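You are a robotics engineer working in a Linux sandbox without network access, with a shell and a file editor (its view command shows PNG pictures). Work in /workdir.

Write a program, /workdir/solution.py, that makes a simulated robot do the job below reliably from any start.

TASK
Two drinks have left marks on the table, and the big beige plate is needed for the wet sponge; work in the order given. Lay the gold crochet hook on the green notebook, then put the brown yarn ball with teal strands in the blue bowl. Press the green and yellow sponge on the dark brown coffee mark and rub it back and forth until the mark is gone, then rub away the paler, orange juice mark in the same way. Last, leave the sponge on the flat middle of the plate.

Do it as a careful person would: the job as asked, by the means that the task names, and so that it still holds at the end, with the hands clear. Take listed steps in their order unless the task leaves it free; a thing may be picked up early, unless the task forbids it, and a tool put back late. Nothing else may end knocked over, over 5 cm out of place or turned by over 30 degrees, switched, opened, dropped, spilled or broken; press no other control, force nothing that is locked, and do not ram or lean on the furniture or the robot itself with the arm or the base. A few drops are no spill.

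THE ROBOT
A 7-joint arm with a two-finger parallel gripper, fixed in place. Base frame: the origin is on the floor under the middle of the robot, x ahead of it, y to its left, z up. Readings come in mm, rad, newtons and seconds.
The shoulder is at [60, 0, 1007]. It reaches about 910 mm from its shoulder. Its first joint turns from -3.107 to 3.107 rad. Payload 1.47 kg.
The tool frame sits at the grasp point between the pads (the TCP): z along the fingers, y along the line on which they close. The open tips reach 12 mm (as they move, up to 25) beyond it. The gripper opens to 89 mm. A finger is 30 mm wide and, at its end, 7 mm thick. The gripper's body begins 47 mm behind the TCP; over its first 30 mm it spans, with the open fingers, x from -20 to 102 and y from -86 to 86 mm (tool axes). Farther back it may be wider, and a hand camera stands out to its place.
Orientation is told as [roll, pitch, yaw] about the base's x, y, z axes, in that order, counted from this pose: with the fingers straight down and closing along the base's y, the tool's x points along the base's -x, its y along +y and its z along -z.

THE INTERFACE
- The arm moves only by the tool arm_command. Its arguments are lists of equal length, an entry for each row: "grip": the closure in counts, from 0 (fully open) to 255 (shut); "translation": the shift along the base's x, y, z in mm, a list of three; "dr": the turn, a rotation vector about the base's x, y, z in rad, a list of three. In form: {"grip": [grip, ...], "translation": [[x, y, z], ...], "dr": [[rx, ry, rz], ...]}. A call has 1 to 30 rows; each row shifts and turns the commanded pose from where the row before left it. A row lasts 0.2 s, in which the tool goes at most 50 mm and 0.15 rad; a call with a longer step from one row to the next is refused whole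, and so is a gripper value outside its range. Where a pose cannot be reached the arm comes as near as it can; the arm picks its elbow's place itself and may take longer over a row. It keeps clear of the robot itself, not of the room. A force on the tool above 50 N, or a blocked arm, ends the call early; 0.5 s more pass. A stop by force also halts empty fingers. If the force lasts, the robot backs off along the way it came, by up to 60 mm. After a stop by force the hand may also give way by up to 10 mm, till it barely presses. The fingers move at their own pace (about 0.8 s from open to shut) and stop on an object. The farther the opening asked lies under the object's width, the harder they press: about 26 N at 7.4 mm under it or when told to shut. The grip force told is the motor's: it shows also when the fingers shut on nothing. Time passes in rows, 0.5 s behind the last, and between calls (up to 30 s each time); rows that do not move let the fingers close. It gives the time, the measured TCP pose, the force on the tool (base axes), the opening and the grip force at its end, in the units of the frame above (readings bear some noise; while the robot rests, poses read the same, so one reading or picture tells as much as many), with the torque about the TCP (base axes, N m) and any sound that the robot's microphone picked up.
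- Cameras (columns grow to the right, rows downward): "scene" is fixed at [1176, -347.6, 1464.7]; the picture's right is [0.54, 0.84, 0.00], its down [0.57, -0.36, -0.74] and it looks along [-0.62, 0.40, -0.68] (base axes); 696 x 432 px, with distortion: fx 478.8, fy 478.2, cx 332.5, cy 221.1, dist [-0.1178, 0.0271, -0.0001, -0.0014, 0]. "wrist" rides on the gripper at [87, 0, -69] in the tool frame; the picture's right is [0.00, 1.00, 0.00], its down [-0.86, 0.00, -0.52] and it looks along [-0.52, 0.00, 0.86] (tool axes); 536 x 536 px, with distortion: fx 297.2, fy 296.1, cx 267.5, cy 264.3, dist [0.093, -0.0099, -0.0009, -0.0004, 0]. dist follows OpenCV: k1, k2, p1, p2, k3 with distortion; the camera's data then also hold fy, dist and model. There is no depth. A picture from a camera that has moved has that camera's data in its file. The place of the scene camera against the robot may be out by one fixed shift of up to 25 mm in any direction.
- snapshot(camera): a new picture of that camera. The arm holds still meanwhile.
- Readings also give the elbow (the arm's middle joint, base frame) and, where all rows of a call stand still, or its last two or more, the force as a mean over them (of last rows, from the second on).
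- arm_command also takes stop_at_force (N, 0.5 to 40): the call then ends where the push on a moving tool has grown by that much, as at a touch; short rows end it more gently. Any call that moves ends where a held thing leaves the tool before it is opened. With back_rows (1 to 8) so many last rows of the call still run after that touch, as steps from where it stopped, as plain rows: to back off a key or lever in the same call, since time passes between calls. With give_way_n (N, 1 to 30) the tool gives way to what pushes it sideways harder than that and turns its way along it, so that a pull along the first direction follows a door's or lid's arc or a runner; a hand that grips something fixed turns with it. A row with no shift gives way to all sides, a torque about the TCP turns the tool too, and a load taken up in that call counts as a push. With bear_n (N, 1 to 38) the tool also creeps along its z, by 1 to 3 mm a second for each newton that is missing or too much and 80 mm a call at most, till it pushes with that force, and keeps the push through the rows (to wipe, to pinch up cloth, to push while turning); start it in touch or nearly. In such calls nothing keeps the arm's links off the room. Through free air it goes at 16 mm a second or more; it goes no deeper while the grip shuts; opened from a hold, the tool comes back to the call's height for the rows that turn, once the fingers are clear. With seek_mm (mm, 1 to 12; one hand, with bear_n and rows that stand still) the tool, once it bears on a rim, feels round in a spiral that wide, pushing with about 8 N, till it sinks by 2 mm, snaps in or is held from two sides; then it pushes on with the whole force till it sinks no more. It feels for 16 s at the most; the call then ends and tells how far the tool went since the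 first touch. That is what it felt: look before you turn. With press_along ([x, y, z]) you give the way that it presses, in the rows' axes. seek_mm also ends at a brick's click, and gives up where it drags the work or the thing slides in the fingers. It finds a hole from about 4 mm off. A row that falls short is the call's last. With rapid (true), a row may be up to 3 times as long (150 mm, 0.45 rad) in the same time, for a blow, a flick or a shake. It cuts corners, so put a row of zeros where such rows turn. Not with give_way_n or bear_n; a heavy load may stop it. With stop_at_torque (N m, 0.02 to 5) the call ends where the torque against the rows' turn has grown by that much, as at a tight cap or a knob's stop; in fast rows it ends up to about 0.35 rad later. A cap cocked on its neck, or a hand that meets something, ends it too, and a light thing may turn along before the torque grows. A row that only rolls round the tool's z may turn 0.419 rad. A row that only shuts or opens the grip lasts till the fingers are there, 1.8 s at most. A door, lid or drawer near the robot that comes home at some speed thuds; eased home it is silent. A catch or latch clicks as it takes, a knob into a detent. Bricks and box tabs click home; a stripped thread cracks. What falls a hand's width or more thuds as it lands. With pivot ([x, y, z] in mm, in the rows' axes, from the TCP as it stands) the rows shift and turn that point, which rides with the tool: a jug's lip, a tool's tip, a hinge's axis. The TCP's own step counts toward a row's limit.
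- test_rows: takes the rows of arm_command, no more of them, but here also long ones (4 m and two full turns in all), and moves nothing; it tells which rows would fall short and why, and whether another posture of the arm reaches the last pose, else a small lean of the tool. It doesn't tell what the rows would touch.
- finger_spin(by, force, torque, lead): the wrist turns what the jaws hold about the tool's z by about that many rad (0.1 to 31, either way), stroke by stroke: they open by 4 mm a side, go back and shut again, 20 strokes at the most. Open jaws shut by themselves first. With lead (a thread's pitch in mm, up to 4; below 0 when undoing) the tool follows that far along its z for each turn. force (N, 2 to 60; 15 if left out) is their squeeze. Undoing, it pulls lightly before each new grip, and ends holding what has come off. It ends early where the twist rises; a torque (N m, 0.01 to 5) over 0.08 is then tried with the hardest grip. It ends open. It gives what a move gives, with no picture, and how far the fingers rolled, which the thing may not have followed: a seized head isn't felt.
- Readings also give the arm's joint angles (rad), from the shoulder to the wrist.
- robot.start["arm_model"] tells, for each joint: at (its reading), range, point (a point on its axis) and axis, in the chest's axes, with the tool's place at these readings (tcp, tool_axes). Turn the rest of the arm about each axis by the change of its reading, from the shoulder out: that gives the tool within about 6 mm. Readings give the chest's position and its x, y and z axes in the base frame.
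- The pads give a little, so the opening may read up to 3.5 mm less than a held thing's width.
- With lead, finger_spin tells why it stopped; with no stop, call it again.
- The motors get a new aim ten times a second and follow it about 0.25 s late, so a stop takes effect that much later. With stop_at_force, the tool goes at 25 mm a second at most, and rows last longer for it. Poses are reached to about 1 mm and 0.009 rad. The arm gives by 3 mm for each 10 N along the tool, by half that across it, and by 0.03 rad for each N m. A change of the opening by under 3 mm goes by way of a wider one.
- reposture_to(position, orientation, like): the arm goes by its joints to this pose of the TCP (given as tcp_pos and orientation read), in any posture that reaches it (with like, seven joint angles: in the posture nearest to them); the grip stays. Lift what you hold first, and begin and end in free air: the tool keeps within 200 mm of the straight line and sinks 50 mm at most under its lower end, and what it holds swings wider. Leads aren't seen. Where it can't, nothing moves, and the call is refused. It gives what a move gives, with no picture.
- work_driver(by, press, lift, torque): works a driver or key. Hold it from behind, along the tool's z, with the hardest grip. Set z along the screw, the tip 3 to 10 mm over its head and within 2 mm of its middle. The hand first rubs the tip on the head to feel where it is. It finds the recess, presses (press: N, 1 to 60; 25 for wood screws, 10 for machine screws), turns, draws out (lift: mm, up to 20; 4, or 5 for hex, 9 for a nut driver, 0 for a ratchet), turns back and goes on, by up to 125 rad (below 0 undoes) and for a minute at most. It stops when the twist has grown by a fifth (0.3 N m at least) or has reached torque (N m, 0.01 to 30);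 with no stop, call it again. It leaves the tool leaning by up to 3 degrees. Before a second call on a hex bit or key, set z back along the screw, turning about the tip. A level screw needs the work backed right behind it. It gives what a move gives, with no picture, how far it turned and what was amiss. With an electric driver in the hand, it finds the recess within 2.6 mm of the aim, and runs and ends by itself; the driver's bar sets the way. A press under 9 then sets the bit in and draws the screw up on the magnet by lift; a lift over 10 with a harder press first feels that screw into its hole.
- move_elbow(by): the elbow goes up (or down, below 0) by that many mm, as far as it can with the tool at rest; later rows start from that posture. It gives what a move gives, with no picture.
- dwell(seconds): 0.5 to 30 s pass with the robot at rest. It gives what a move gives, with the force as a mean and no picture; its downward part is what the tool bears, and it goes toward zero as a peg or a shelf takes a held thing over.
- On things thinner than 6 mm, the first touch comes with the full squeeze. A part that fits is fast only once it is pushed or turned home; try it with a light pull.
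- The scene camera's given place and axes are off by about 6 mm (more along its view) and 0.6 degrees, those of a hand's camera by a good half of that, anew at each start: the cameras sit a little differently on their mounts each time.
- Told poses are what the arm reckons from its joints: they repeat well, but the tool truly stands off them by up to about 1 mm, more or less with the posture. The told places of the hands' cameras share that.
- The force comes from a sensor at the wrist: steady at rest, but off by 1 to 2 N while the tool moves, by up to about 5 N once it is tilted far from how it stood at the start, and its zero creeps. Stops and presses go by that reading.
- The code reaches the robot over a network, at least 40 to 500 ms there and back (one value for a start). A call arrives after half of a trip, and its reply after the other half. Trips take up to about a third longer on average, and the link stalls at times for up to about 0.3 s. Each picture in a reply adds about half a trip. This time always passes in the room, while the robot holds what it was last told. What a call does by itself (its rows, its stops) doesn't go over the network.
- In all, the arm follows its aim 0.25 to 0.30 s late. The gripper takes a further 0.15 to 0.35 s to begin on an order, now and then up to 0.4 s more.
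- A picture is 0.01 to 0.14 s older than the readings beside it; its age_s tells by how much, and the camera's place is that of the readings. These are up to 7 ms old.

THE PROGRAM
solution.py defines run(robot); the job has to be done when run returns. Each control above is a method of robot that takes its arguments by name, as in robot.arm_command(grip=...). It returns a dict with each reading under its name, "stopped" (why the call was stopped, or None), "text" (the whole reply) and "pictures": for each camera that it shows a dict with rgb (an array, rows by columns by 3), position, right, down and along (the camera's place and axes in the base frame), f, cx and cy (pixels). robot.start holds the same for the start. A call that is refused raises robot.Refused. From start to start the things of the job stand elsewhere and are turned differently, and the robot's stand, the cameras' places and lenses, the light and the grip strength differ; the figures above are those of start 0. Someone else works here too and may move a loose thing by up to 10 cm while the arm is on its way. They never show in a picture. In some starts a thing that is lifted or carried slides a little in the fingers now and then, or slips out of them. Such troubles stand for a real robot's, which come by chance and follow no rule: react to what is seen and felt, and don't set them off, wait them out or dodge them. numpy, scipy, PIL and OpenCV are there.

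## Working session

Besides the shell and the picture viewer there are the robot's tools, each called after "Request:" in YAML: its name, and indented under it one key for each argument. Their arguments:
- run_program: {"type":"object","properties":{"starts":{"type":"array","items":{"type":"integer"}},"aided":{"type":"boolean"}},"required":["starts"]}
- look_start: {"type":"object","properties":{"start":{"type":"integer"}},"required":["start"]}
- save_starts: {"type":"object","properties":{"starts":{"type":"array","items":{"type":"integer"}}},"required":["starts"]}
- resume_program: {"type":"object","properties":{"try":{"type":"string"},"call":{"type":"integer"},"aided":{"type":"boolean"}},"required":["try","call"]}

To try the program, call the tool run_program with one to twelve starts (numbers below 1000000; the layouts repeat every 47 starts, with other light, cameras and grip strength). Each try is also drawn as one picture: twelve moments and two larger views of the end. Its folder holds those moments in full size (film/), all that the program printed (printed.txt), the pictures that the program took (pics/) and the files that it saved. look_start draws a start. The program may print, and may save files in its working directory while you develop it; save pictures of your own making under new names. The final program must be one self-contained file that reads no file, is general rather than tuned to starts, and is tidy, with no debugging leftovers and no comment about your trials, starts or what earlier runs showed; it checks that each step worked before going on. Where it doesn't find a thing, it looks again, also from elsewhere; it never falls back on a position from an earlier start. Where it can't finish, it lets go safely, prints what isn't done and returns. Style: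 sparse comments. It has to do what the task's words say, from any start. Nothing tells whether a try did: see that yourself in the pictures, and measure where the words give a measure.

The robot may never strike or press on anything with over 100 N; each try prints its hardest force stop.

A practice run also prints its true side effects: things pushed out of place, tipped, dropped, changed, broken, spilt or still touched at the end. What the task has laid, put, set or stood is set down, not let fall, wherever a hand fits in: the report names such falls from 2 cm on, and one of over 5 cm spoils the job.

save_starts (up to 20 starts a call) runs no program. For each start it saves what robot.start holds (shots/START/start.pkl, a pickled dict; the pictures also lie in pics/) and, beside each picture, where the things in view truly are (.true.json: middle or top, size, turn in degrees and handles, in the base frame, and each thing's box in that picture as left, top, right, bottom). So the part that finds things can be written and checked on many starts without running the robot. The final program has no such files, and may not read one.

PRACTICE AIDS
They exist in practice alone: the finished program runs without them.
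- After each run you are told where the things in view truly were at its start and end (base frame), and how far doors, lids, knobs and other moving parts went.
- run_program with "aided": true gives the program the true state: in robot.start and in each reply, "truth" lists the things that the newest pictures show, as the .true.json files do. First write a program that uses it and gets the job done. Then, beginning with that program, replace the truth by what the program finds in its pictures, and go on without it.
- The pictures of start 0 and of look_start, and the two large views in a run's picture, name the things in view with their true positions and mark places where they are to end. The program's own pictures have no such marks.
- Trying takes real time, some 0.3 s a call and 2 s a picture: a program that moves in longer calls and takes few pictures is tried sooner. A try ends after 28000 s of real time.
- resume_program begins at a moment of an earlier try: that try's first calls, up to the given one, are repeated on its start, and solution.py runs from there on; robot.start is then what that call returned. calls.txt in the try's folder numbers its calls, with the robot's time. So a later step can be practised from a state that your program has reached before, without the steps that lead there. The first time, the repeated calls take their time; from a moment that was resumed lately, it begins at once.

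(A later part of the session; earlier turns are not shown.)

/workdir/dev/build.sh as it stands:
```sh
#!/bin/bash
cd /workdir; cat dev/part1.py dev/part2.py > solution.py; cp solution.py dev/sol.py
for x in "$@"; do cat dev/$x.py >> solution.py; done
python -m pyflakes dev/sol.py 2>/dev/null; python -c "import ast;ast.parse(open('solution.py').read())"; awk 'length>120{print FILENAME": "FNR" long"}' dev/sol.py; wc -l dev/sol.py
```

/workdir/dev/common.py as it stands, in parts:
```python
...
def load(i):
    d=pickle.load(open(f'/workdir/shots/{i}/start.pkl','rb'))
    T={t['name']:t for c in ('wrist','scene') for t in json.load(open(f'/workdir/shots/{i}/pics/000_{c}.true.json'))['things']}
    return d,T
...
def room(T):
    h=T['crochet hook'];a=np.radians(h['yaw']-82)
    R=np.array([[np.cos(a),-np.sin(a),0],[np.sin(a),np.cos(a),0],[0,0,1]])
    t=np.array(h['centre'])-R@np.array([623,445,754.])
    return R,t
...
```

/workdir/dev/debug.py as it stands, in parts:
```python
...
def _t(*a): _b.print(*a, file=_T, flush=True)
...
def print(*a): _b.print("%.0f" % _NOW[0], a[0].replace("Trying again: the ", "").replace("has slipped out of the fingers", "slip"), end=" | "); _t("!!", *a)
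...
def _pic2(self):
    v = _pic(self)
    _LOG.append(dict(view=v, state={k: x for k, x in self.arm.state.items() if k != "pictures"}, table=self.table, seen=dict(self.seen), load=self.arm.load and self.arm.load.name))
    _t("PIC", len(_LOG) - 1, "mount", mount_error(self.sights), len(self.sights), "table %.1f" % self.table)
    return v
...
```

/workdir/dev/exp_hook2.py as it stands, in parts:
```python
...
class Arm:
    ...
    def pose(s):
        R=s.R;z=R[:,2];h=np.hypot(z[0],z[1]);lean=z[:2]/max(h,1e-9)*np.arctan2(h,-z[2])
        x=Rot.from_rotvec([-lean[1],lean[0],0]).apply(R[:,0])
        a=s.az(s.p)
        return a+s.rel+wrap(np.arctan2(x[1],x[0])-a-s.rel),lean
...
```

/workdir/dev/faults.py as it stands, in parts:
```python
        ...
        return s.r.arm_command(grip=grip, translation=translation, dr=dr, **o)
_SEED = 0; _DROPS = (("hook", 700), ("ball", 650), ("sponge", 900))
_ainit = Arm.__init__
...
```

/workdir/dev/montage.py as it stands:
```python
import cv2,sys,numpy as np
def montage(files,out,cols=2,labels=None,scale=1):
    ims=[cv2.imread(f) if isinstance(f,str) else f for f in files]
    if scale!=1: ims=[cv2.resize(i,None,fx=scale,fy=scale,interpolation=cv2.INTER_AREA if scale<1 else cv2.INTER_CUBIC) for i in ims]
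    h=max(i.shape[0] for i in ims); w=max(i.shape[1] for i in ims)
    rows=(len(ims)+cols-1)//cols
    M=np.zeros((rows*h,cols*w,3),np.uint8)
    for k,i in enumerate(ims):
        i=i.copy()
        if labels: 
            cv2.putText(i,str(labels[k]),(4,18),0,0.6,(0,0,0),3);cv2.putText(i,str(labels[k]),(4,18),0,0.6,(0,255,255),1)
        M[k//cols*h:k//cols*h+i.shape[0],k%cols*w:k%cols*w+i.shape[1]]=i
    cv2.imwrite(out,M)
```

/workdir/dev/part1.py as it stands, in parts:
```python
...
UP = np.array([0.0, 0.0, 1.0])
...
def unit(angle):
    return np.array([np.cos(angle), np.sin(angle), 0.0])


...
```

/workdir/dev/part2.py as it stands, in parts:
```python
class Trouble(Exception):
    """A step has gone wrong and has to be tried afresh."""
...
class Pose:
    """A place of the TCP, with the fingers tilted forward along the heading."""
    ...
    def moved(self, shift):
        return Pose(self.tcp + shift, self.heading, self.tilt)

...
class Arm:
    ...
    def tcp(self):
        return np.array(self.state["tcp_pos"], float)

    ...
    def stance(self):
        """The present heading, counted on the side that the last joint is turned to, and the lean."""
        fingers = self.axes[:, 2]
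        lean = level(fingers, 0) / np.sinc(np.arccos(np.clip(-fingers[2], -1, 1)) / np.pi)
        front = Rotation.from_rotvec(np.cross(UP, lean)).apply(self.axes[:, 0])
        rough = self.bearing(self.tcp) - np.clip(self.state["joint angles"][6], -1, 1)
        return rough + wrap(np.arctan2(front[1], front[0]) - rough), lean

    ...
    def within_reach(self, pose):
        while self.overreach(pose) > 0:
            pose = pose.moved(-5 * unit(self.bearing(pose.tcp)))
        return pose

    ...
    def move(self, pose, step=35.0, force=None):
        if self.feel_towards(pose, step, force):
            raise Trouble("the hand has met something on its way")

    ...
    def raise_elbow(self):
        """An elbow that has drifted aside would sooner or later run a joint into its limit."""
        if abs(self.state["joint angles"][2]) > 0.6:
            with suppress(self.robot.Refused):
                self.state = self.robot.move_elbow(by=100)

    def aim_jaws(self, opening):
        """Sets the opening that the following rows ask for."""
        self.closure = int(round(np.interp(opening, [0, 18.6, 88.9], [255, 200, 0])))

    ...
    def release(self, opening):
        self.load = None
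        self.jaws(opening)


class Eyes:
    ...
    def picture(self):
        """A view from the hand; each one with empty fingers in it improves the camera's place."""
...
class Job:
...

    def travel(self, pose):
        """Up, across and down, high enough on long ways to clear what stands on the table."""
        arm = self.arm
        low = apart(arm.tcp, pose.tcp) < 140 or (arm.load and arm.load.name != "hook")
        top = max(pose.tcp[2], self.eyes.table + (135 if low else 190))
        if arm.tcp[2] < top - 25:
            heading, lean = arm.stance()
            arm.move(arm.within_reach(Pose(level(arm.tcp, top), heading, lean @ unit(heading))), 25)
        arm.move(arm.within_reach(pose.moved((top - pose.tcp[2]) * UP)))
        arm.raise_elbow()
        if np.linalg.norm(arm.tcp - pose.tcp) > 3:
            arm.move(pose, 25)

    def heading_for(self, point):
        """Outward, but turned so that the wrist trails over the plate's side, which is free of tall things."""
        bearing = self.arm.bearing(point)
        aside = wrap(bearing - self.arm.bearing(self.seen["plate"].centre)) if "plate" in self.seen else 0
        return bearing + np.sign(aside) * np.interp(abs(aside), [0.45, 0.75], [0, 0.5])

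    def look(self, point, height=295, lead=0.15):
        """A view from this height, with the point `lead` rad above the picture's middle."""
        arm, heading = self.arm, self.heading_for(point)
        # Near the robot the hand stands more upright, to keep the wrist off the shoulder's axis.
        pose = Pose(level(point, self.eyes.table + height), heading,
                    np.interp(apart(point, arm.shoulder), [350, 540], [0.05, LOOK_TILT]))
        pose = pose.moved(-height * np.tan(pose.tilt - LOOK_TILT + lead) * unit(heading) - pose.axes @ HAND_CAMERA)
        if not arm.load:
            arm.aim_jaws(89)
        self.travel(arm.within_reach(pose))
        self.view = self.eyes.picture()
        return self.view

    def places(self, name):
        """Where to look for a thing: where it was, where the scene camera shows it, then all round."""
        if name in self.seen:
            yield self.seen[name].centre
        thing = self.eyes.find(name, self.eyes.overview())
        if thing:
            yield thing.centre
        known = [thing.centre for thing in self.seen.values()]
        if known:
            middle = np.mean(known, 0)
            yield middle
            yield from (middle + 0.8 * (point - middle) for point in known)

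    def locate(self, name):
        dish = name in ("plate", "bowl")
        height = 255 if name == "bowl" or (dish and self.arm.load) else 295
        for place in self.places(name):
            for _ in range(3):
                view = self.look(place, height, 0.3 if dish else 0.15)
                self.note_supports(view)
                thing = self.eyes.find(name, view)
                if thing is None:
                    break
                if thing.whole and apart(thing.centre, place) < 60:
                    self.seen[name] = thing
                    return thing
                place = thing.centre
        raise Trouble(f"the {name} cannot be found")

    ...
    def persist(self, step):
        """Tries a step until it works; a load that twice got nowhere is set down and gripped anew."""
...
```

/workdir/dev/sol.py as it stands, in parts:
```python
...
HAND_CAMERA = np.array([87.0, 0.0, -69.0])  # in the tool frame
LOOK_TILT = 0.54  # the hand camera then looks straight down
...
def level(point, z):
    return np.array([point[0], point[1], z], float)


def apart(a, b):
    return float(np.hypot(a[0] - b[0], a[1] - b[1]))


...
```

```bash
cd /workdir && ls runs/016_start7 | head -20; sed -n 84,118p runs/016_start7/trace.txt | cut -c1-170
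```

```text
calls.txt
film
film.png
log.pkl
pics
printed.txt
solution.py
trace.txt
 t 100.9 11  [375.8, 660.5, 932.0] [0.0, 0.541, -2.018] F [0.0, 0.1, -0.3] o 6.0 23.3 
PIC 14 mount [ 3.4 -0.1 -3.4] 28 table 740.0
   find notebook centre=[413.1 734.  753. ] sides=[207.9 148.3] angle=1.34 miss=0.18 whole=1.0
   find notebook centre=[413.1 734.  753. ] sides=[207.9 148.3] angle=1.34 miss=0.18 whole=1.0
!! DROP hook [382.5, 674.0, 904.1]
 t 108.2 2  [382.5, 674.0, 904.0] [0.0, 0.541, -2.018] F [0.0, 0.3, -0.2] o 0.0 19.0 
!! Trying again: the hook has slipped out of the fingers.
 t 109.4 2  [383.1, 674.6, 931.7] [0.002, 0.543, -2.017] F [0.1, 0.3, -0.1] o 70.0 0.1 
 t 110.8 3  [346.3, 597.9, 929.9] [-0.002, 0.541, -2.019] F [0.2, 0.1, -0.2] o 88.7 0.1 
PIC 15 mount [ 3.4 -0.1 -3.4] 29 table 740.0
   find notebook centre=[412.6 733.6 753. ] sides=[208.7 149. ] angle=1.34 miss=0.01 whole=1.0
   find hook centre=[400.6 716.2 756. ] covered=153.0 angle=1.11 length=151.39 whole=1.0
   find ball None
 t 113.5 2  [345.9, 606.4, 888.2] [-0.002, 0.534, -2.029] F [0.0, 0.2, -0.3] o 22.4 0.1 
PIC 16 mount [ 3.5 -0.1 -3.4] 31 table 740.0
   find hook centre=[400.6 716.  756. ] covered=156.0 angle=1.11 length=152.25 whole=1.0
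 t 115.4 2  [357.6, 628.5, 845.0] [0.0, 0.541, -2.028] F [0.1, 0.0, -0.3] o 22.4 0.1 
PIC 17 mount [ 3.4 -0.1 -3.4] 33 table 740.0
   find hook centre=[400.3 716.  756. ] covered=156.0 angle=1.11 length=153.78 whole=1.0
 t 119.7 14 {'stop_at_force': 5} [371.0, 660.1, 789.0] [0.0, 0.543, -2.037] F [0.0, 0.1, -0.4] o 22.4 0.2 
 t 122.7 28 {'stop_at_force': 3} [371.6, 658.5, 782.4] [0.0, 0.541, -2.037] F [0.1, -0.1, 0.5] o 22.4 0.1 stopped in row 11: the force on the tool changed by as much 
 t 124.3 1  [371.6, 658.5, 782.4] [0.0, 0.541, -2.037] F [0.1, 0.1, -0.1] o 5.6 22.9 
 t 125.5 2  [371.5, 658.5, 782.4] [0.0, 0.541, -2.037] F [0.1, 0.1, -0.2] o 5.6 22.9 
 t 127.1 4  [364.5, 644.2, 807.1] [0.0, 0.541, -2.035] F [0.1, 0.2, -0.5] o 5.6 23.0 
 t 128.9 5  [364.4, 644.5, 931.8] [0.0, 0.541, -2.037] F [0.1, 0.0, -0.1] o 5.6 22.9 
 t 130.1 1  [376.3, 658.2, 931.2] [0.0, 0.543, -2.014] F [0.0, 0.3, -0.2] o 5.6 22.4 
PIC 18 mount [ 3.4 -0.1 -3.4] 33 table 740.0
   find notebook centre=[413.4 734.  753. ] sides=[208.  148.6] angle=1.34 miss=0.18 whole=1.0
   find notebook centre=[413.4 734.  753. ] sides=[208.  148.6] angle=1.34 miss=0.18 whole=1.0
 t 132.0 2  [385.8, 675.9, 875.0] [0.002, 0.536, -2.023] F [-0.1, -0.2, -0.5] o 5.6 22.9 
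 t 133.2 2  [385.3, 677.1, 841.8] [0.004, 0.541, -2.012] F [0.0, 0.2, -0.2] o 5.6 22.5 
 t 136.2 11 {'stop_at_force': 4} [386.1, 676.0, 796.6] [0.004, 0.541, -2.021] F [0.3, 0.2, -0.3] o 0.0 18.2 stopped in row 11: the held thing left the tool; the command
!! Trying again: the hook has slipped out of the fingers.
 t 138.0 5  [375.7, 654.6, 844.8] [0.004, 0.541, -2.021] F [0.0, 0.0, -0.4] o 0.0 17.9 
 t 140.5 4  [376.0, 655.1, 931.3] [0.002, 0.539, -2.021] F [0.2, 0.2, -0.1] o 88.7 0.0 
```

```bash
cd /workdir && cat runs/016_start7/printed.txt | tail -5 | cut -c1-600; grep -n "" runs/016_start7/calls.txt | sed -n 56,100p | cut -c1-110; ls -la runs/016_start7/pics | wc -l; cat dev/exp_hook.py | head -50
```

```text
  File "solution.py", line 980, in run
    _pickle.dump(out, open("log.pkl", "wb"))
    ~~~~~~~~~~~~^^^^^^^^^^^^^^^^^^^^^^^^^^^^
_pickle.PicklingError: Can't pickle <class '<run_path>.Pose'>: import of module '<run_path>' failed
56:56 97.1 s arm_command
57:57 100.9 s arm_command
58:58 101.2 s snapshot
59:59 103.3 s arm_command
60:60 104.7 s arm_command
61:61 106.0 s dwell
62:62 108.2 s arm_command
63:63 109.4 s arm_command
64:64 110.8 s arm_command
65:65 111.0 s snapshot
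66:66 113.5 s arm_command
67:67 113.7 s snapshot
68:68 115.4 s arm_command
69:69 115.7 s snapshot
70:70 119.7 s arm_command
71:71 122.7 s arm_command
72:72 124.3 s arm_command
73:73 125.5 s arm_command
74:74 127.1 s arm_command
75:75 128.9 s arm_command
76:76 130.1 s arm_command
77:77 130.3 s snapshot
78:78 132.0 s arm_command
79:79 133.2 s arm_command
80:80 136.2 s arm_command
81:81 138.0 s arm_command
82:82 140.5 s arm_command
83:83 141.9 s arm_command
84:84 142.1 s snapshot
85:85 143.8 s arm_command
86:86 144.1 s snapshot
87:87 146.4 s arm_command
88:88 146.6 s snapshot
89:89 148.2 s arm_command
90:90 148.4 s snapshot
91:91 152.4 s arm_command
92:92 155.0 s arm_command
93:93 156.4 s arm_command
94:94 157.6 s arm_command
95:95 159.0 s arm_command
96:96 160.8 s arm_command
97:97 162.0 s arm_command
98:98 162.2 s snapshot
99:99 163.9 s arm_command
100:100 165.1 s arm_command
123
import numpy as np, pickle
from scipy.spatial.transform import Rotation as Rot
UP=np.array([0,0,1.])
import builtins
LOG=open('trace.txt','w')
def print(*a):
    builtins.print(*a,file=LOG,flush=True)
    
def wrap(a): return (a+np.pi)%(2*np.pi)-np.pi
def unit(a): return np.array([np.cos(a),np.sin(a),0.])
def attitude(heading,lean):
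    return Rot.from_rotvec([lean[1],-lean[0],0]).as_matrix()@Rot.from_rotvec([0,0,heading]).as_matrix()@np.diag([1.,-1,-1])
def counts(mm): return int(np.clip(round(np.interp(mm,[0,18.6,88.9],[255,200,0])),0,255))
class Arm:
    def __init__(s,robot):
        s.robot=robot;s.now=robot.start;s.grip=0;s.T={};s.note(robot.start);s.log=[('start',robot.start,robot.start)]
        s.rel=-s.now['joint angles'][6]
    def note(s,r):
        s.now=r if 'tcp_pos' in r else s.now
        for t in r.get('truth',[]):
            o=s.T.get(t['name'])
            if o and t['name']!=getattr(s,'held',None):
                d=np.array(t.get('centre',t.get('top')))[:2]-o.get('centre',o.get('top'))[:2]
                if np.linalg.norm(d)>10: print('!!MOVED',t['name'],d,'tcp',s.now['tcp_pos'],s.now['t'])
            s.T[t['name']]=t
        return r
    @property
    def p(s): return np.array(s.now['tcp_pos'],float)
    @property
    def R(s): return Rot.from_euler('xyz',s.now['orientation']).as_matrix()@np.diag([-1.,1,-1])
    def az(s,p): return np.arctan2(p[1],p[0]-60)
    def pose(s):
        R=s.R;z=R[:,2];h=np.hypot(z[0],z[1]);lean=z[:2]/max(h,1e-9)*np.arctan2(h,-z[2])
        x=Rot.from_rotvec([-lean[1],lean[0],0]).apply(R[:,0])
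        a=s.az(s.p)
        return a+s.rel+wrap(np.arctan2(x[1],x[0])-a-s.rel),lean
    def send(s,tr,dr=None,**kw):
        n=len(tr);dr=np.zeros((n,3)) if dr is None else dr
        for i in range(0,n,30):
            m=len(tr[i:i+30])
            r=s.note(s.robot.arm_command(grip=[s.grip]*m,translation=np.asarray(tr[i:i+30],float).tolist(),dr=np.asarray(dr[i:i+30],float).tolist(),**kw))
            print('  t',r['t'],r['tcp_pos'],r['orientation'],'F',r['ft_force'],'o',r['opening'],r['grasp_force'],r['stopped'] or '',[k for k in r if k not in s.robot.start and 'allow' not in k])
            if r['stopped']:
                if 'changed by' not in r['stopped']: print('!!STOP',r['stopped'][:70],r['tcp_pos'],r['t'])
                break
        return r
    def go(s,p,heading=None,tilt=None,step=35,**kw):
        h0,l0=s.pose();p0=s.p;p=np.array(p,float);a=s.az(p)
        h1=h0 if heading is None else a+wrap(heading-a)
        l1=l0 if tilt is None else tilt*unit(h1)[:2]
```

```bash
cd /workdir && python - <<'E'
import re
s=open('dev/debug.py').read()
s=s.replace('seen=dict(self.seen)','seen={k: Thing(**{a: b for a, b in vars(x).items() if a != "origin"}) for k, x in self.seen.items()}')
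open('dev/debug.py','w').write(s)
E
cat > dev/exp_drop.py <<'E'


_sd = Job.set_down; _N = [0]
def _sd2(self, pose, force):
    _N[0] += 1
    if _N[0] == 1:
        self.travel(self.arm.within_reach(pose.moved(_H * UP)))
        self.arm.release(22); self.robot.dwell(seconds=1)
        raise Trouble("dropped on purpose")
    _t("!! set_down", pose.tcp, self.seen["hook"].origin.tcp)
    return _sd(self, pose.moved(_OFF * unit(pose.heading + np.pi / 2)), force)
Job.set_down = _sd2
_H, _OFF = 60, 0
def _run(robot):
    job = Job(robot); job.persist(job.survey); job.persist(job.lay_hook); print("Done.")
E
dev/build.sh debug exp_drop
```

```text
943 dev/sol.py
```

Request:
run_program:
  starts: [0]

```text
start 0: the program ran to its end; ended at 86 s after 54 calls; force stops 0; side effects: none; picture: runs/017_start0/film.png
truly, at the start (base frame, mm): crochet hook middle [791.0, -161.0, 754.0], turned 37.0 degrees; pattern notebook middle [862.0, 301.0, 746.0], turned 45.0 degrees; yarn ball middle [761.0, -131.0, 788.0], turned -45.0 degrees; sponge middle [526.0, 140.0, 756.0]; stoneware plate top [761.0, -128.0, 749.0], turned -45.0 degrees
truly, at the end (base frame, mm): crochet hook middle [865.0, 304.0, 756.0], turned -8.0 degrees; pattern notebook middle [862.0, 301.0, 746.0], turned 45.0 degrees; yarn ball middle [760.0, -130.0, 788.0], turned -45.0 degrees; sponge middle [526.0, 140.0, 756.0]; desk lamp plug middle [691.0, 507.0, 810.0], turned -45.0 degrees; phone stand cradle middle [933.0, 35.0, 814.0], turned to 0.0 degrees (shut 0.0, open -50.0); bead bowl middle [575.0, 362.0, 766.0], turned -118.0 degrees; phone stand arm middle [959.0, 60.0, 796.0], turned to 0.0 degrees (shut -35.0, open 15.0); phone stand swivel middle [947.0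, 48.0, 749.0], turned to -0.0 degrees (shut -180.0, open 180.0); short crochet spiral middle [659.0, 37.0, 761.0], turned -45.0 degrees; phone stand middle [947.0, 48.0, 742.0], turned -45.0 degrees; desk lamp middle [453.0, 481.0, 968.0], turned -45.0 degrees; stoneware plate middle [761.0, -128.0, 753.0], turned -45.0 degrees; dial middle [396.0, 127.0, 788.0], turned to 0.0 degrees (shut 0.0, open 355.0)
truly, parts that move: dial turns from 0 (shut) to 355 (open) degrees: 0 at the start, 0 to 0 on the way, 0 at the end; phone stand cradle turns from 0 (shut) to -50 (open) degrees: 0 at the start, 0 to 0 on the way, 0 at the end; phone stand arm turns from -35 (shut) to 15 (open) degrees: 0 at the start, 0 to 0 on the way, 0 at the end; phone stand swivel turns from -180 (shut) to 180 (open) degrees: -0 at the start, -0 to -0 on the way, -0 at the end; desk lamp switch slides from 0 (shut) to 2 (open) mm: -0 at the start, -0 to -0 on the way, -0 at the end
43 Trying again: dropped on purpose. | 86 Done. |
```

```bash
cd /workdir && grep -n "!!\|find hook" runs/017_start0/trace.txt | cut -c1-150;  sed -n 119,150p runs/016_start7/trace.txt | grep "find hook" | cut -c1-150; grep "find hook" runs/016_start7/trace.txt | tail -3
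```

```text
14:   find hook centre=[ 788.3 -161.3  758.4] covered=90.0 angle=0.65 length=158.33 whole=1.0
21:   find hook centre=[ 790.2 -162.1  757.1] covered=135.0 angle=0.65 length=153.03 whole=1.0
25:   find hook centre=[ 789.4 -162.5  757. ] covered=156.0 angle=0.65 length=153.65 whole=1.0
28:   find hook centre=[ 789.6 -162.   757.1] covered=156.0 angle=0.65 length=154.72 whole=1.0
42:!! Trying again: dropped on purpose.
48:   find hook centre=[863.9 303.3 755.8] covered=153.0 angle=2.99 length=152.2 whole=1.0
52:   find hook centre=[863.6 303.5 755.8] covered=153.0 angle=2.99 length=151.73 whole=1.0
56:   find hook centre=[864.4 303.  755.8] covered=156.0 angle=2.99 length=152.3 whole=1.0
59:   find hook centre=[864.2 302.6 755.8] covered=156.0 angle=2.99 length=152.93 whole=1.0
70:!! set_down [801.5 311.5 781.8] [801.  312.3 781.8]
83:   find hook centre=[865.5 304.5 755.8] covered=156.0 angle=3.01 length=152.59 whole=1.0
84:!! Done.
   find hook centre=[414.2 734.6 756. ] covered=156.0 angle=1.13 length=152.08 whole=1.0
   find hook centre=[414.2 734.6 756. ] covered=153.0 angle=1.13 length=151.62 whole=1.0
   find hook centre=[413.6 734.  756. ] covered=156.0 angle=1.13 length=152.42 whole=1.0
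   find hook centre=[413.2 734.1 756. ] covered=153.0 angle=1.13 length=152.77 whole=1.0
   find hook centre=[413.2 734.1 756. ] covered=153.0 angle=1.13 length=152.77 whole=1.0
   find hook centre=[414.7 734.4 756. ] covered=153.0 angle=1.12 length=151.42 whole=1.0
   find hook centre=[414.7 733.5 756. ] covered=156.0 angle=1.12 length=151.86 whole=1.0
```

```bash
cd /workdir && grep -h "DROP hook" runs/016_start{22,1,4}/trace.txt; sed -n 100,110p runs/016_start7/calls.txt; sed -i 's/_H, _OFF = 60, 0/_H, _OFF = 125, 0/' dev/exp_drop.py; dev/build.sh debug exp_drop
```

```text
!! DROP hook [365.1, -611.3, 854.6]
!! DROP hook [549.4, -473.0, 929.7]
!! DROP hook [366.4, -612.2, 826.6]
!! DROP hook [489.0, -498.7, 931.0]
!! DROP hook [725.8, -138.6, 829.1]
!! DROP hook [740.0, 222.8, 929.4]
100 165.1 s arm_command
101 168.1 s arm_command
102 171.3 s arm_command
103 172.4 s arm_command
104 173.8 s arm_command
105 175.7 s arm_command
106 177.4 s arm_command
107 178.4 s arm_command
108 178.7 s snapshot
109 181.8 s arm_command
110 182.0 s snapshot
943 dev/sol.py
```

Request:
run_program:
  starts: [0]

```text
start 0: the program ran to its end; ended at 83 s after 51 calls; force stops 0; side effects: hook gold was dropped, not set down; picture: runs/018_start0/film.png
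truly, at the start (base frame, mm): crochet hook middle [791.0, -161.0, 754.0], turned 37.0 degrees; pattern notebook middle [862.0, 301.0, 746.0], turned 45.0 degrees; yarn ball middle [761.0, -131.0, 788.0], turned -45.0 degrees; sponge middle [526.0, 140.0, 756.0]; stoneware plate top [761.0, -128.0, 749.0], turned -45.0 degrees
truly, at the end (base frame, mm): crochet hook middle [864.0, 303.0, 756.0], turned -8.0 degrees; pattern notebook middle [862.0, 301.0, 746.0], turned 45.0 degrees; yarn ball middle [761.0, -130.0, 788.0], turned -45.0 degrees; sponge middle [526.0, 140.0, 756.0]; desk lamp plug middle [691.0, 507.0, 810.0], turned -45.0 degrees; phone stand cradle middle [933.0, 35.0, 814.0], turned to 0.0 degrees (shut 0.0, open -50.0); bead bowl middle [575.0, 362.0, 766.0], turned -118.0 degrees; phone stand arm middle [959.0, 60.0, 796.0], turned to 0.0 degrees (shut -35.0, open 15.0); phone stand swivel middle [947.0, 48.0, 749.0], turned to -0.0 degrees (shut -180.0, open 180.0); short crochet spiral middle [659.0, 37.0, 761.0], turned -45.0 degrees; phone stand middle [947.0, 48.0, 742.0], turned -45.0 degrees; desk lamp middle [453.0, 481.0, 968.0], turned -45.0 degrees; stoneware plate middle [761.0, -128.0, 753.0], turned -45.0 degrees; dial middle [396.0, 127.0, 788.0], turned to 0.0 degrees (shut 0.0, open 355.0)
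truly, parts that move: dial turns from 0 (shut) to 355 (open) degrees: 0 at the start, 0 to 0 on the way, 0 at the end; phone stand cradle turns from 0 (shut) to -50 (open) degrees: 0 at the start, 0 to 0 on the way, 0 at the end; phone stand arm turns from -35 (shut) to 15 (open) degrees: 0 at the start, 0 to 0 on the way, 0 at the end; phone stand swivel turns from -180 (shut) to 180 (open) degrees: -0 at the start, -0 to -0 on the way, -0 at the end; desk lamp switch slides from 0 (shut) to 2 (open) mm: -0 at the start, -0 to -0 on the way, -0 at the end
41 Trying again: dropped on purpose. | 83 Done. |
```

```bash
cd /workdir
cp dev/sol.py dev/sol_v2.py
python - <<'E'
s=open('dev/part2.py').read()
old=s[s.index("    def travel(self, pose):"):s.index("    def heading_for")]
new='''    def travel(self, pose):
        """Up, across and down, high enough on long ways to clear what stands on the table."""
        arm = self.arm
        low = apart(arm.tcp, pose.tcp) < 140 or (arm.load and arm.load.name != "hook")
        top = max(pose.tcp[2], self.eyes.table + (135 if low else 190))
        if arm.tcp[2] < top - 25:
            heading, lean = arm.stance()
            arm.move(arm.within_reach(Pose(level(arm.tcp, top), heading, lean @ unit(heading))), 25)
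        arm.move(arm.within_reach(pose.moved((top - pose.tcp[2]) * UP)))
        arm.raise_elbow()
        if np.linalg.norm(arm.tcp - pose.tcp) > 3:
            arm.move(pose, 25)

'''
assert old==new
old=s[s.index("    def look(self, point"):s.index("    def places(")]
new='''    def look(self, point, height=295, lead=0.15, tilt=LOOK_TILT):
        """A view from this height, with the point `lead` rad above the picture's middle."""
        arm, heading = self.arm, self.heading_for(point)
        # Near the robot the hand stands more upright, to keep the wrist off the shoulder's axis.
        pose = Pose(level(point, self.eyes.table + height), heading,
                    min(tilt, np.interp(apart(point, arm.shoulder), [350, 540, 740], [0.05, LOOK_TILT, 0.8])))
        pose = pose.moved(-height * np.tan(pose.tilt - LOOK_TILT + lead) * unit(heading) - pose.axes @ HAND_CAMERA)
        if not arm.load:
            arm.aim_jaws(89)
        self.travel(arm.within_reach(pose))
        self.view = self.eyes.picture()
        return self.view

'''
s=s.replace(old,new)
s=s.replace('''        dish = name in ("plate", "bowl")
        height = 255 if name == "bowl" or (dish and self.arm.load) else 295
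        for place in self.places(name):
            for _ in range(3):
                view = self.look(place, height, 0.3 if dish else 0.15)
''','''        load, dish = self.arm.load, name in ("plate", "bowl")
        height = 255 if name == "bowl" or (dish and load) else 295
        # A load stays short of its goal, so that it only comes over it once it is low.
        lead, tilt = 0.3 if dish or load else 0.15, LOOK_TILT + (0.2 if load and not dish else 0)
        for place in self.places(name):
            for _ in range(3):
                view = self.look(place, height, lead, tilt)
''')
s=s.replace('''        arm = self.arm
        self.travel(arm.within_reach(pose.moved(60 * UP)))
        touched''','''        arm, above = self.arm, self.arm.within_reach(pose.moved(55 * UP))
        if arm.tcp[2] > above.tcp[2] + 15 and apart(arm.tcp, above.tcp) < 220:
            arm.move(above, 25)
        else:
            self.travel(above)
        touched''')
open('dev/part2.py','w').write(s)
E
sed -i 's/_SEED = 0;/_SEED = 1;/' dev/faults.py; dev/build.sh debug faults
```

```text
948 dev/sol.py
```

```bash
cd /workdir && cat dev/common.py | head -40; ls shots | tr '\n' ' '; python - <<'E'
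import json,glob
T=json.load(open(glob.glob('shots/0/**/*scene*.true.json',recursive=True)[0]))
print(type(T), [t['name'] for t in (T if isinstance(T,list) else T.get('things',T))])
E
```

```text
import pickle,json,numpy as np,cv2,sys
sys.path.insert(0,'/workdir/dev')
from montage import montage
def load(i):
    d=pickle.load(open(f'/workdir/shots/{i}/start.pkl','rb'))
    T={t['name']:t for c in ('wrist','scene') for t in json.load(open(f'/workdir/shots/{i}/pics/000_{c}.true.json'))['things']}
    return d,T
def project(p,P):
    P=np.asarray(P,float)-np.asarray(p['position'])
    x=P@np.asarray(p['right']);y=P@np.asarray(p['down']);z=P@np.asarray(p['along'])
    x=x/z;y=y/z;k1,k2,p1,p2,k3=p['dist'];r=x*x+y*y
    g=1+k1*r+k2*r*r+k3*r**3
    return np.stack([p['f']*(x*g+2*p1*x*y+p2*(r+2*x*x))+p['cx'],p['fy']*(y*g+p1*(r+2*y*y)+2*p2*x*y)+p['cy']],-1)
def rays(p,uv):
    K=np.array([[p['f'],0,p['cx']],[0,p['fy'],p['cy']],[0,0,1]])
    n=cv2.undistortPoints(np.asarray(uv,float).reshape(-1,1,2),K,np.asarray(p['dist'],float)).reshape(-1,2)
    d=n[:,:1]*np.asarray(p['right'])+n[:,1:]*np.asarray(p['down'])+np.asarray(p['along'])
    return d/np.linalg.norm(d,axis=1,keepdims=True)
def room(T):
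    h=T['crochet hook'];a=np.radians(h['yaw']-82)
    R=np.array([[np.cos(a),-np.sin(a),0],[np.sin(a),np.cos(a),0],[0,0,1]])
    t=np.array(h['centre'])-R@np.array([623,445,754.])
    return R,t
def showlog(path,names,out,cols=4,scale=0.7,cam='wrist'):
    L=pickle.load(open(path,'rb'))
    W=[(f'{k} {e[0]}',e[1]['pictures'][cam]['rgb'][...,::-1]) for k,e in enumerate(L) if cam in e[1]['pictures'] and (names is None or e[0] in names)]
    montage([w for n,w in W],out,cols,[n for n,w in W],scale)
from scipy.spatial.transform import Rotation as Rot
import glob
def toolR(r): return Rot.from_euler('xyz',r['orientation']).as_matrix()@np.diag([-1.,1,-1])
def truth(e): return {t['name']:t for t in e[1].get('truth',[])}
0 1 10 11 12 13 14 15 16 17 18 19 2 20 21 22 23 24 25 26 27 28 29 3 30 31 4 5 6 7 8 9 <class 'dict'> ['crochet hook', 'pattern notebook', 'yarn ball', 'sponge', 'stoneware plate']
```

```bash
cd /workdir && python - <<'E'
import sys; sys.path.insert(0,'dev')
from common import *
for i in range(32):
    d,T=load(i); R,t=room(T)
    f=lambda n:(np.round((R.T@(np.array(T[n].get('centre',T[n].get('top')))-t))[:2]).astype(int).tolist() if n in T else None)
    yaw=round(np.degrees(np.arctan2(R[1,0],R[0,0])))
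    nb=T.get('pattern notebook')
    print(i,yaw,'nb',f('pattern notebook'),nb and int(np.hypot(nb['centre'][0]-60,nb['centre'][1])),'bowl',f('bead bowl'),'sp',f('sponge'),end=' ;; ' if i%2==0 else '\n')
E
```

```text
0 -45 nb [347, 822] 856 bowl None sp [223, 470] ;; 1 -90 nb [340, 809] 822 bowl [113, 543] sp [264, 495]
2 -45 nb [395, 771] 808 bowl [135, 642] sp [232, 475] ;; 3 -90 nb [409, 761] 811 bowl [128, 541] sp [278, 508]
4 -45 nb [347, 760] 825 bowl [156, 617] sp [238, 451] ;; 5 -45 nb [421, 738] 817 bowl [211, 718] sp [260, 463]
6 0 nb [344, 835] 881 bowl [204, 625] sp [266, 456] ;; 7 0 nb [409, 733] 811 bowl [129, 604] sp [270, 470]
8 -90 nb [400, 771] 815 bowl [106, 585] sp [270, 470] ;; 9 0 nb [423, 749] 832 bowl [167, 632] sp [270, 470]
10 0 nb [273, 774] 802 bowl [130, 589] sp [265, 545] ;; 11 0 nb [302, 713] 752 bowl [129, 650] sp [292, 469]
12 -45 nb [428, 770] 823 bowl [181, 644] sp [236, 473] ;; 13 -90 nb [380, 783] 816 bowl [179, 647] sp [225, 477]
14 0 nb [355, 733] 790 bowl [145, 581] sp [270, 470] ;; 15 -45 nb [395, 746] 831 bowl [137, 666] sp [287, 504]
16 -90 nb [430, 752] 814 bowl [133, 702] sp [205, 462] ;; 17 0 nb [421, 740] 823 bowl [158, 683] sp [194, 498]
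18 -90 nb [372, 783] 813 bowl [111, 688] sp [270, 470] ;; 19 0 nb [415, 733] 814 bowl [155, 648] sp [206, 483]
20 0 nb [350, 761] 814 bowl [133, 497] sp [286, 546] ;; 21 0 nb [362, 713] 795 bowl [164, 660] sp [193, 512]
22 -90 nb [386, 774] 811 bowl [97, 540] sp [282, 467] ;; 23 0 nb [410, 695] 823 bowl [188, 652] sp [237, 468]
24 -45 nb [372, 835] 857 bowl [269, 649] sp [238, 470] ;; 25 -90 nb [419, 773] 827 bowl [189, 649] sp [227, 462]
26 0 nb [375, 767] 829 bowl [173, 658] sp [235, 521] ;; 27 -90 nb [390, 778] 817 bowl [214, 597] sp [284, 454]
28 -45 nb [382, 746] 780 bowl None sp [255, 552] ;; 29 0 nb [399, 755] 827 bowl [196, 641] sp [270, 470]
30 -45 nb [381, 767] 800 bowl [117, 648] sp [214, 514] ;; 31 -90 nb [362, 806] 829 bowl [116, 684] sp [213, 480]
```

Request:
run_program:
  starts: [20,6,24,10]

```text
start 20: the program ran to its end; ended at 428 s after 251 calls; force stops 0; side effects: none; picture: runs/019_start20/film.png
truly, at the start (base frame, mm): crochet hook middle [623.0, 445.0, 754.0], turned 82.0 degrees; pattern notebook middle [350.0, 761.0, 746.0], turned 105.0 degrees; yarn ball middle [580.0, 445.0, 788.0], turned 0.0 degrees; bead bowl top [133.0, 497.0, 747.0], turned 12.0 degrees; sponge middle [286.0, 546.0, 756.0]; stoneware plate top [579.0, 447.0, 749.0], turned 0.0 degrees; box lid middle [-30.0, 375.0, 837.0], turned 5.0 degrees; dial middle [140.0, 370.0, 788.0], turned to 0.0 degrees (shut 0.0, open 355.0); gift box middle [-30.0, 375.0, 788.0], turned 5.0 degrees; kitchen timer middle [140.0, 370.0, 757.0], turned 0.0 degrees; bead bowl middle [133.0, 497.0, 766.0], turned 12.0 degrees; desk lamp middle [-70.0, 661.0, 968.0], turned 0.0 degrees
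truly, at the end (base frame, mm): crochet hook middle [347.0, 764.0, 756.0], turned 52.0 degrees; pattern notebook middle [350.0, 761.0, 746.0], turned 105.0 degrees; yarn ball middle [135.0, 493.0, 785.0], turned -140.0 degrees; sponge middle [576.0, 445.0, 765.0]; stoneware plate top [579.0, 447.0, 749.0], turned 0.0 degrees; stoneware plate middle [579.0, 447.0, 753.0], turned 0.0 degrees; short crochet spiral middle [390.0, 492.0, 761.0], turned 0.0 degrees; stitch chart middle [718.0, 434.0, 740.0], its own corners [[645.0, 355.0, 740.0], [791.0, 356.0, 740.0], [790.0, 514.0, 740.0], [644.0, 513.0, 740.0]], 100% lying open; phone stand cradle middle [585.0, 684.0, 814.0], turned to 0.0 degrees (shut 0.0, open -50.0); dial middle [140.0, 370.0, 788.0], turned to -0.0 degrees (shut 0.0, open 355.0); kitchen timer middle [140.0, 370.0, 757.0], turned 0.0 degrees; phone stand arm middle [586.0, 721.0, 796.0], turned to 0.0 degrees (shut -35.0, open 15.0); phone stand swivel middle [586.0, 703.0, 749.0], turned to -0.0 degrees (shut -180.0, open 180.0); phone stand middle [586.0, 703.0, 742.0], turned 0.0 degrees; bead bowl middle [133.0, 497.0, 766.0], turned 12.0 degrees
truly, parts that move: dial turns from 0 (shut) to 355 (open) degrees: 0 at the start, 0 to 0 on the way, -0 at the end; phone stand cradle turns from 0 (shut) to -50 (open) degrees: 0 at the start, 0 to 0 on the way, 0 at the end; phone stand arm turns from -35 (shut) to 15 (open) degrees: 0 at the start, 0 to 0 on the way, 0 at the end; phone stand swivel turns from -180 (shut) to 180 (open) degrees: -0 at the start, -0 to -0 on the way, -0 at the end; desk lamp switch slides from 0 (shut) to 2 (open) mm: -0 at the start, -0 to -0 on the way, -0 at the end
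37 hook slip. | 65 hook slip. | 128 ball slip. | 154 ball slip. | 216 sponge slip. | 261 sponge slip. | 428 Done. |

start 6: the program ran to its end; ended at 420 s after 228 calls; force stops 0; side effects: none; picture: runs/019_start6/film.png
truly, at the start (base frame, mm): crochet hook middle [623.0, 445.0, 754.0], turned 82.0 degrees; pattern notebook middle [344.0, 835.0, 746.0], turned -94.0 degrees; yarn ball middle [580.0, 445.0, 788.0], turned 0.0 degrees; bead bowl top [204.0, 625.0, 747.0], turned 142.0 degrees; sponge middle [266.0, 456.0, 756.0]; dial middle [140.0, 370.0, 788.0], turned to 0.0 degrees (shut 0.0, open 355.0); short crochet spiral middle [390.0, 492.0, 761.0], turned 0.0 degrees; kitchen timer middle [140.0, 370.0, 757.0], turned 0.0 degrees
truly, at the end (base frame, mm): crochet hook middle [343.0, 828.0, 757.0], turned 54.0 degrees; pattern notebook middle [344.0, 835.0, 746.0], turned -94.0 degrees; yarn ball middle [193.0, 635.0, 786.0], turned -100.0 degrees; sponge middle [576.0, 446.0, 765.0]; stoneware plate top [579.0, 447.0, 749.0], turned 0.0 degrees; stoneware plate middle [579.0, 447.0, 753.0], turned 0.0 degrees; short crochet spiral middle [391.0, 492.0, 761.0], turned -1.0 degrees; stitch chart middle [718.0, 434.0, 740.0], its own corners [[645.0, 355.0, 740.0], [791.0, 356.0, 740.0], [790.0, 514.0, 740.0], [644.0, 513.0, 740.0]], 100% lying open; phone stand cradle middle [585.0, 684.0, 814.0], turned to 0.0 degrees (shut 0.0, open -50.0); dial middle [140.0, 370.0, 788.0], turned to 0.0 degrees (shut 0.0, open 355.0); kitchen timer middle [140.0, 370.0, 757.0], turned 0.0 degrees; phone stand arm middle [586.0, 721.0, 796.0], turned to 0.0 degrees (shut -35.0, open 15.0); phone stand swivel middle [586.0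, 703.0, 749.0], turned to -0.0 degrees (shut -180.0, open 180.0); phone stand middle [586.0, 703.0, 742.0], turned 0.0 degrees; bead bowl middle [193.0, 625.0, 766.0], turned 144.0 degrees
truly, parts that move: dial turns from 0 (shut) to 355 (open) degrees: 0 at the start, 0 to 0 on the way, 0 at the end; phone stand cradle turns from 0 (shut) to -50 (open) degrees: 0 at the start, 0 to 0 on the way, 0 at the end; phone stand arm turns from -35 (shut) to 15 (open) degrees: 0 at the start, 0 to 0 on the way, 0 at the end; phone stand swivel turns from -180 (shut) to 180 (open) degrees: -0 at the start, -0 to -0 on the way, -0 at the end; desk lamp switch slides from 0 (shut) to 2 (open) mm: -0 at the start, -0 to -0 on the way, -0 at the end
39 hook slip. | 76 hook slip. | 137 ball slip. | 164 ball slip. | 230 sponge slip. | 419 Done. |

start 24: the program ran to its end; ended at 421 s after 235 calls; force stops 0; side effects: none; picture: runs/019_start24/film.png
truly, at the start (base frame, mm): crochet hook middle [755.0, -126.0, 754.0], turned 37.0 degrees; pattern notebook middle [853.0, 327.0, 746.0], turned -128.0 degrees; yarn ball middle [725.0, -95.0, 788.0], turned -45.0 degrees; bead bowl top [649.0, 269.0, 747.0], turned 142.0 degrees; sponge middle [500.0, 164.0, 756.0]; stoneware plate top [726.0, -93.0, 749.0], turned -45.0 degrees; box lid middle [244.0, 286.0, 837.0], turned -40.0 degrees; dial middle [361.0, 163.0, 788.0], turned to 0.0 degrees (shut 0.0, open 355.0); gift box middle [244.0, 286.0, 788.0], turned -40.0 degrees; kitchen timer middle [361.0, 163.0, 757.0], turned -45.0 degrees; desk lamp middle [418.0, 517.0, 968.0], turned -45.0 degrees; bead bowl middle [649.0, 269.0, 766.0], turned 142.0 degrees; desk lamp switch middle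 [502.0, 535.0, 762.0], slid to -0.0 (shut 0.0, open 2.0); desk lamp plug middle [655.0, 543.0, 810.0], turned -45.0 degrees; short crochet spiral middle [624.0, 73.0, 761.0], turned -45.0 degrees
truly, at the end (base frame, mm): crochet hook middle [849.0, 326.0, 756.0], turned -1.0 degrees; pattern notebook middle [853.0, 327.0, 746.0], turned -128.0 degrees; yarn ball middle [642.0, 305.0, 786.0], turned 165.0 degrees; sponge middle [725.0, -92.0, 765.0]; stoneware plate top [726.0, -93.0, 749.0], turned -45.0 degrees; stoneware plate middle [726.0, -93.0, 753.0], turned -45.0 degrees; short crochet spiral middle [621.0, 74.0, 761.0], turned -43.0 degrees; stitch chart middle [815.0, -200.0, 740.0], its own corners [[707.0, -205.0, 740.0], [811.0, -307.0, 740.0], [922.0, -195.0, 740.0], [819.0, -93.0, 740.0]], 100% lying open; phone stand cradle middle [897.0, 70.0, 814.0], turned to 0.0 degrees (shut 0.0, open -50.0); dial middle [361.0, 163.0, 788.0], turned to 0.0 degrees (shut 0.0, open 355.0); kitchen timer middle [361.0, 163.0, 757.0], turned -45.0 degrees; phone stand arm middle [924.0, 96.0, 796.0], turned to 0.0 degrees (shut -35.0, open 15.0); phone stand swivel middle [912.0, 83.0, 749.0], turned to -0.0 degrees (shut -180.0, open 180.0); phone stand middle [912.0, 83.0, 742.0], turned -45.0 degrees; bead bowl middle [643.0, 306.0, 766.0], turned 152.0 degrees
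truly, parts that move: dial turns from 0 (shut) to 355 (open) degrees: 0 at the start, 0 to 0 on the way, 0 at the end; desk lamp switch slides from 0 (shut) to 2 (open) mm: -0 at the start, -0 to -0 on the way, -0 at the end; phone stand cradle turns from 0 (shut) to -50 (open) degrees: 0 at the start, 0 to 0 on the way, 0 at the end; phone stand arm turns from -35 (shut) to 15 (open) degrees: 0 at the start, 0 to 0 on the way, 0 at the end; phone stand swivel turns from -180 (shut) to 180 (open) degrees: -0 at the start, -0 to -0 on the way, -0 at the end
39 hook slip. | 73 hook slip. | 141 ball slip. | 206 sponge slip. | 282 sponge slip. | 421 Done. |

start 10: the program ran to its end; ended at 571 s after 361 calls; force stops 0; side effects: yarn plate on the floor; picture: runs/019_start10/film.png
truly, at the start (base frame, mm): crochet hook middle [623.0, 445.0, 754.0], turned 82.0 degrees; pattern notebook middle [273.0, 774.0, 746.0], turned 5.0 degrees; yarn ball middle [580.0, 445.0, 788.0], turned 0.0 degrees; bead bowl top [130.0, 589.0, 747.0], turned 92.0 degrees; sponge middle [265.0, 545.0, 756.0]; stoneware plate top [579.0, 447.0, 749.0], turned 0.0 degrees; box lid middle [-30.0, 375.0, 837.0], turned 5.0 degrees; gift box middle [-30.0, 375.0, 788.0], turned 5.0 degrees; dial middle [140.0, 370.0, 788.0], turned to 0.0 degrees (shut 0.0, open 355.0); kitchen timer middle [140.0, 370.0, 757.0], turned 0.0 degrees; bead bowl middle [130.0, 589.0, 766.0], turned 92.0 degrees; desk lamp middle [-70.0, 661.0, 968.0], turned 0.0 degrees; desk lamp switch middle [-23.0, 733.0, 762.0], slid to -0.0 (shut 0.0, open 2.0)
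truly, at the end (base frame, mm): crochet hook middle [275.0, 775.0, 756.0], turned 75.0 degrees; pattern notebook middle [273.0, 774.0, 746.0], turned 5.0 degrees; bead bowl top [130.0, 589.0, 747.0], turned 92.0 degrees; sponge middle [265.0, 545.0, 756.0]; stoneware plate top [579.0, 447.0, 749.0], turned 0.0 degrees; bead bowl middle [130.0, 589.0, 766.0], turned 92.0 degrees; short crochet spiral middle [386.0, 496.0, 761.0], turned -5.0 degrees; desk lamp plug middle [80.0, 847.0, 810.0], turned 0.0 degrees; phone stand cradle middle [585.0, 684.0, 814.0], turned to 0.0 degrees (shut 0.0, open -50.0); dial middle [140.0, 370.0, 788.0], turned to 0.0 degrees (shut 0.0, open 355.0); phone stand arm middle [586.0, 721.0, 796.0], turned to 0.0 degrees (shut -35.0, open 15.0); desk lamp switch middle [-23.0, 733.0, 762.0], slid to -0.0 (shut 0.0, open 2.0); kitchen timer middle [140.0, 370.0, 757.0], turned 0.0 degrees; desk lamp middle [-70.0, 661.0, 968.0], turned 0.0 degrees; phone stand swivel middle [586.0, 703.0, 749.0], turned to -0.0 degrees (shut -180.0, open 180.0); phone stand middle [586.0, 703.0, 742.0], turned 0.0 degrees
truly, parts that move: dial turns from 0 (shut) to 355 (open) degrees: 0 at the start, 0 to 0 on the way, 0 at the end; desk lamp switch slides from 0 (shut) to 2 (open) mm: -0 at the start, -0 to -0 on the way, -0 at the end; phone stand cradle turns from 0 (shut) to -50 (open) degrees: 0 at the start, 0 to 0 on the way, 0 at the end; phone stand arm turns from -35 (shut) to 15 (open) degrees: 0 at the start, 0 to 0 on the way, 0 at the end; phone stand swivel turns from -180 (shut) to 180 (open) degrees: -0 at the start, -0 to -0 on the way, -0 at the end
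43 hook slip. | 78 hook slip. | 151 ball slip. | 181 ball slip. | 209 ball cannot be found. | 237 ball cannot be found. | 265 ball cannot be found. | 297 ball cannot be found. | 331 ball cannot be found. | 360 ball cannot be found. | 393 ball cannot be found. | 426 ball cannot be found. | 466 ball cannot be found. | 501 ball cannot be found. | 538 ball cannot be found. | 570 ball cannot be found. | 570 Stopped, as the ball cannot be found. Not done: put the ball in the bowl, rub the marks away, leave the sponge on the plate, check the result. |
```

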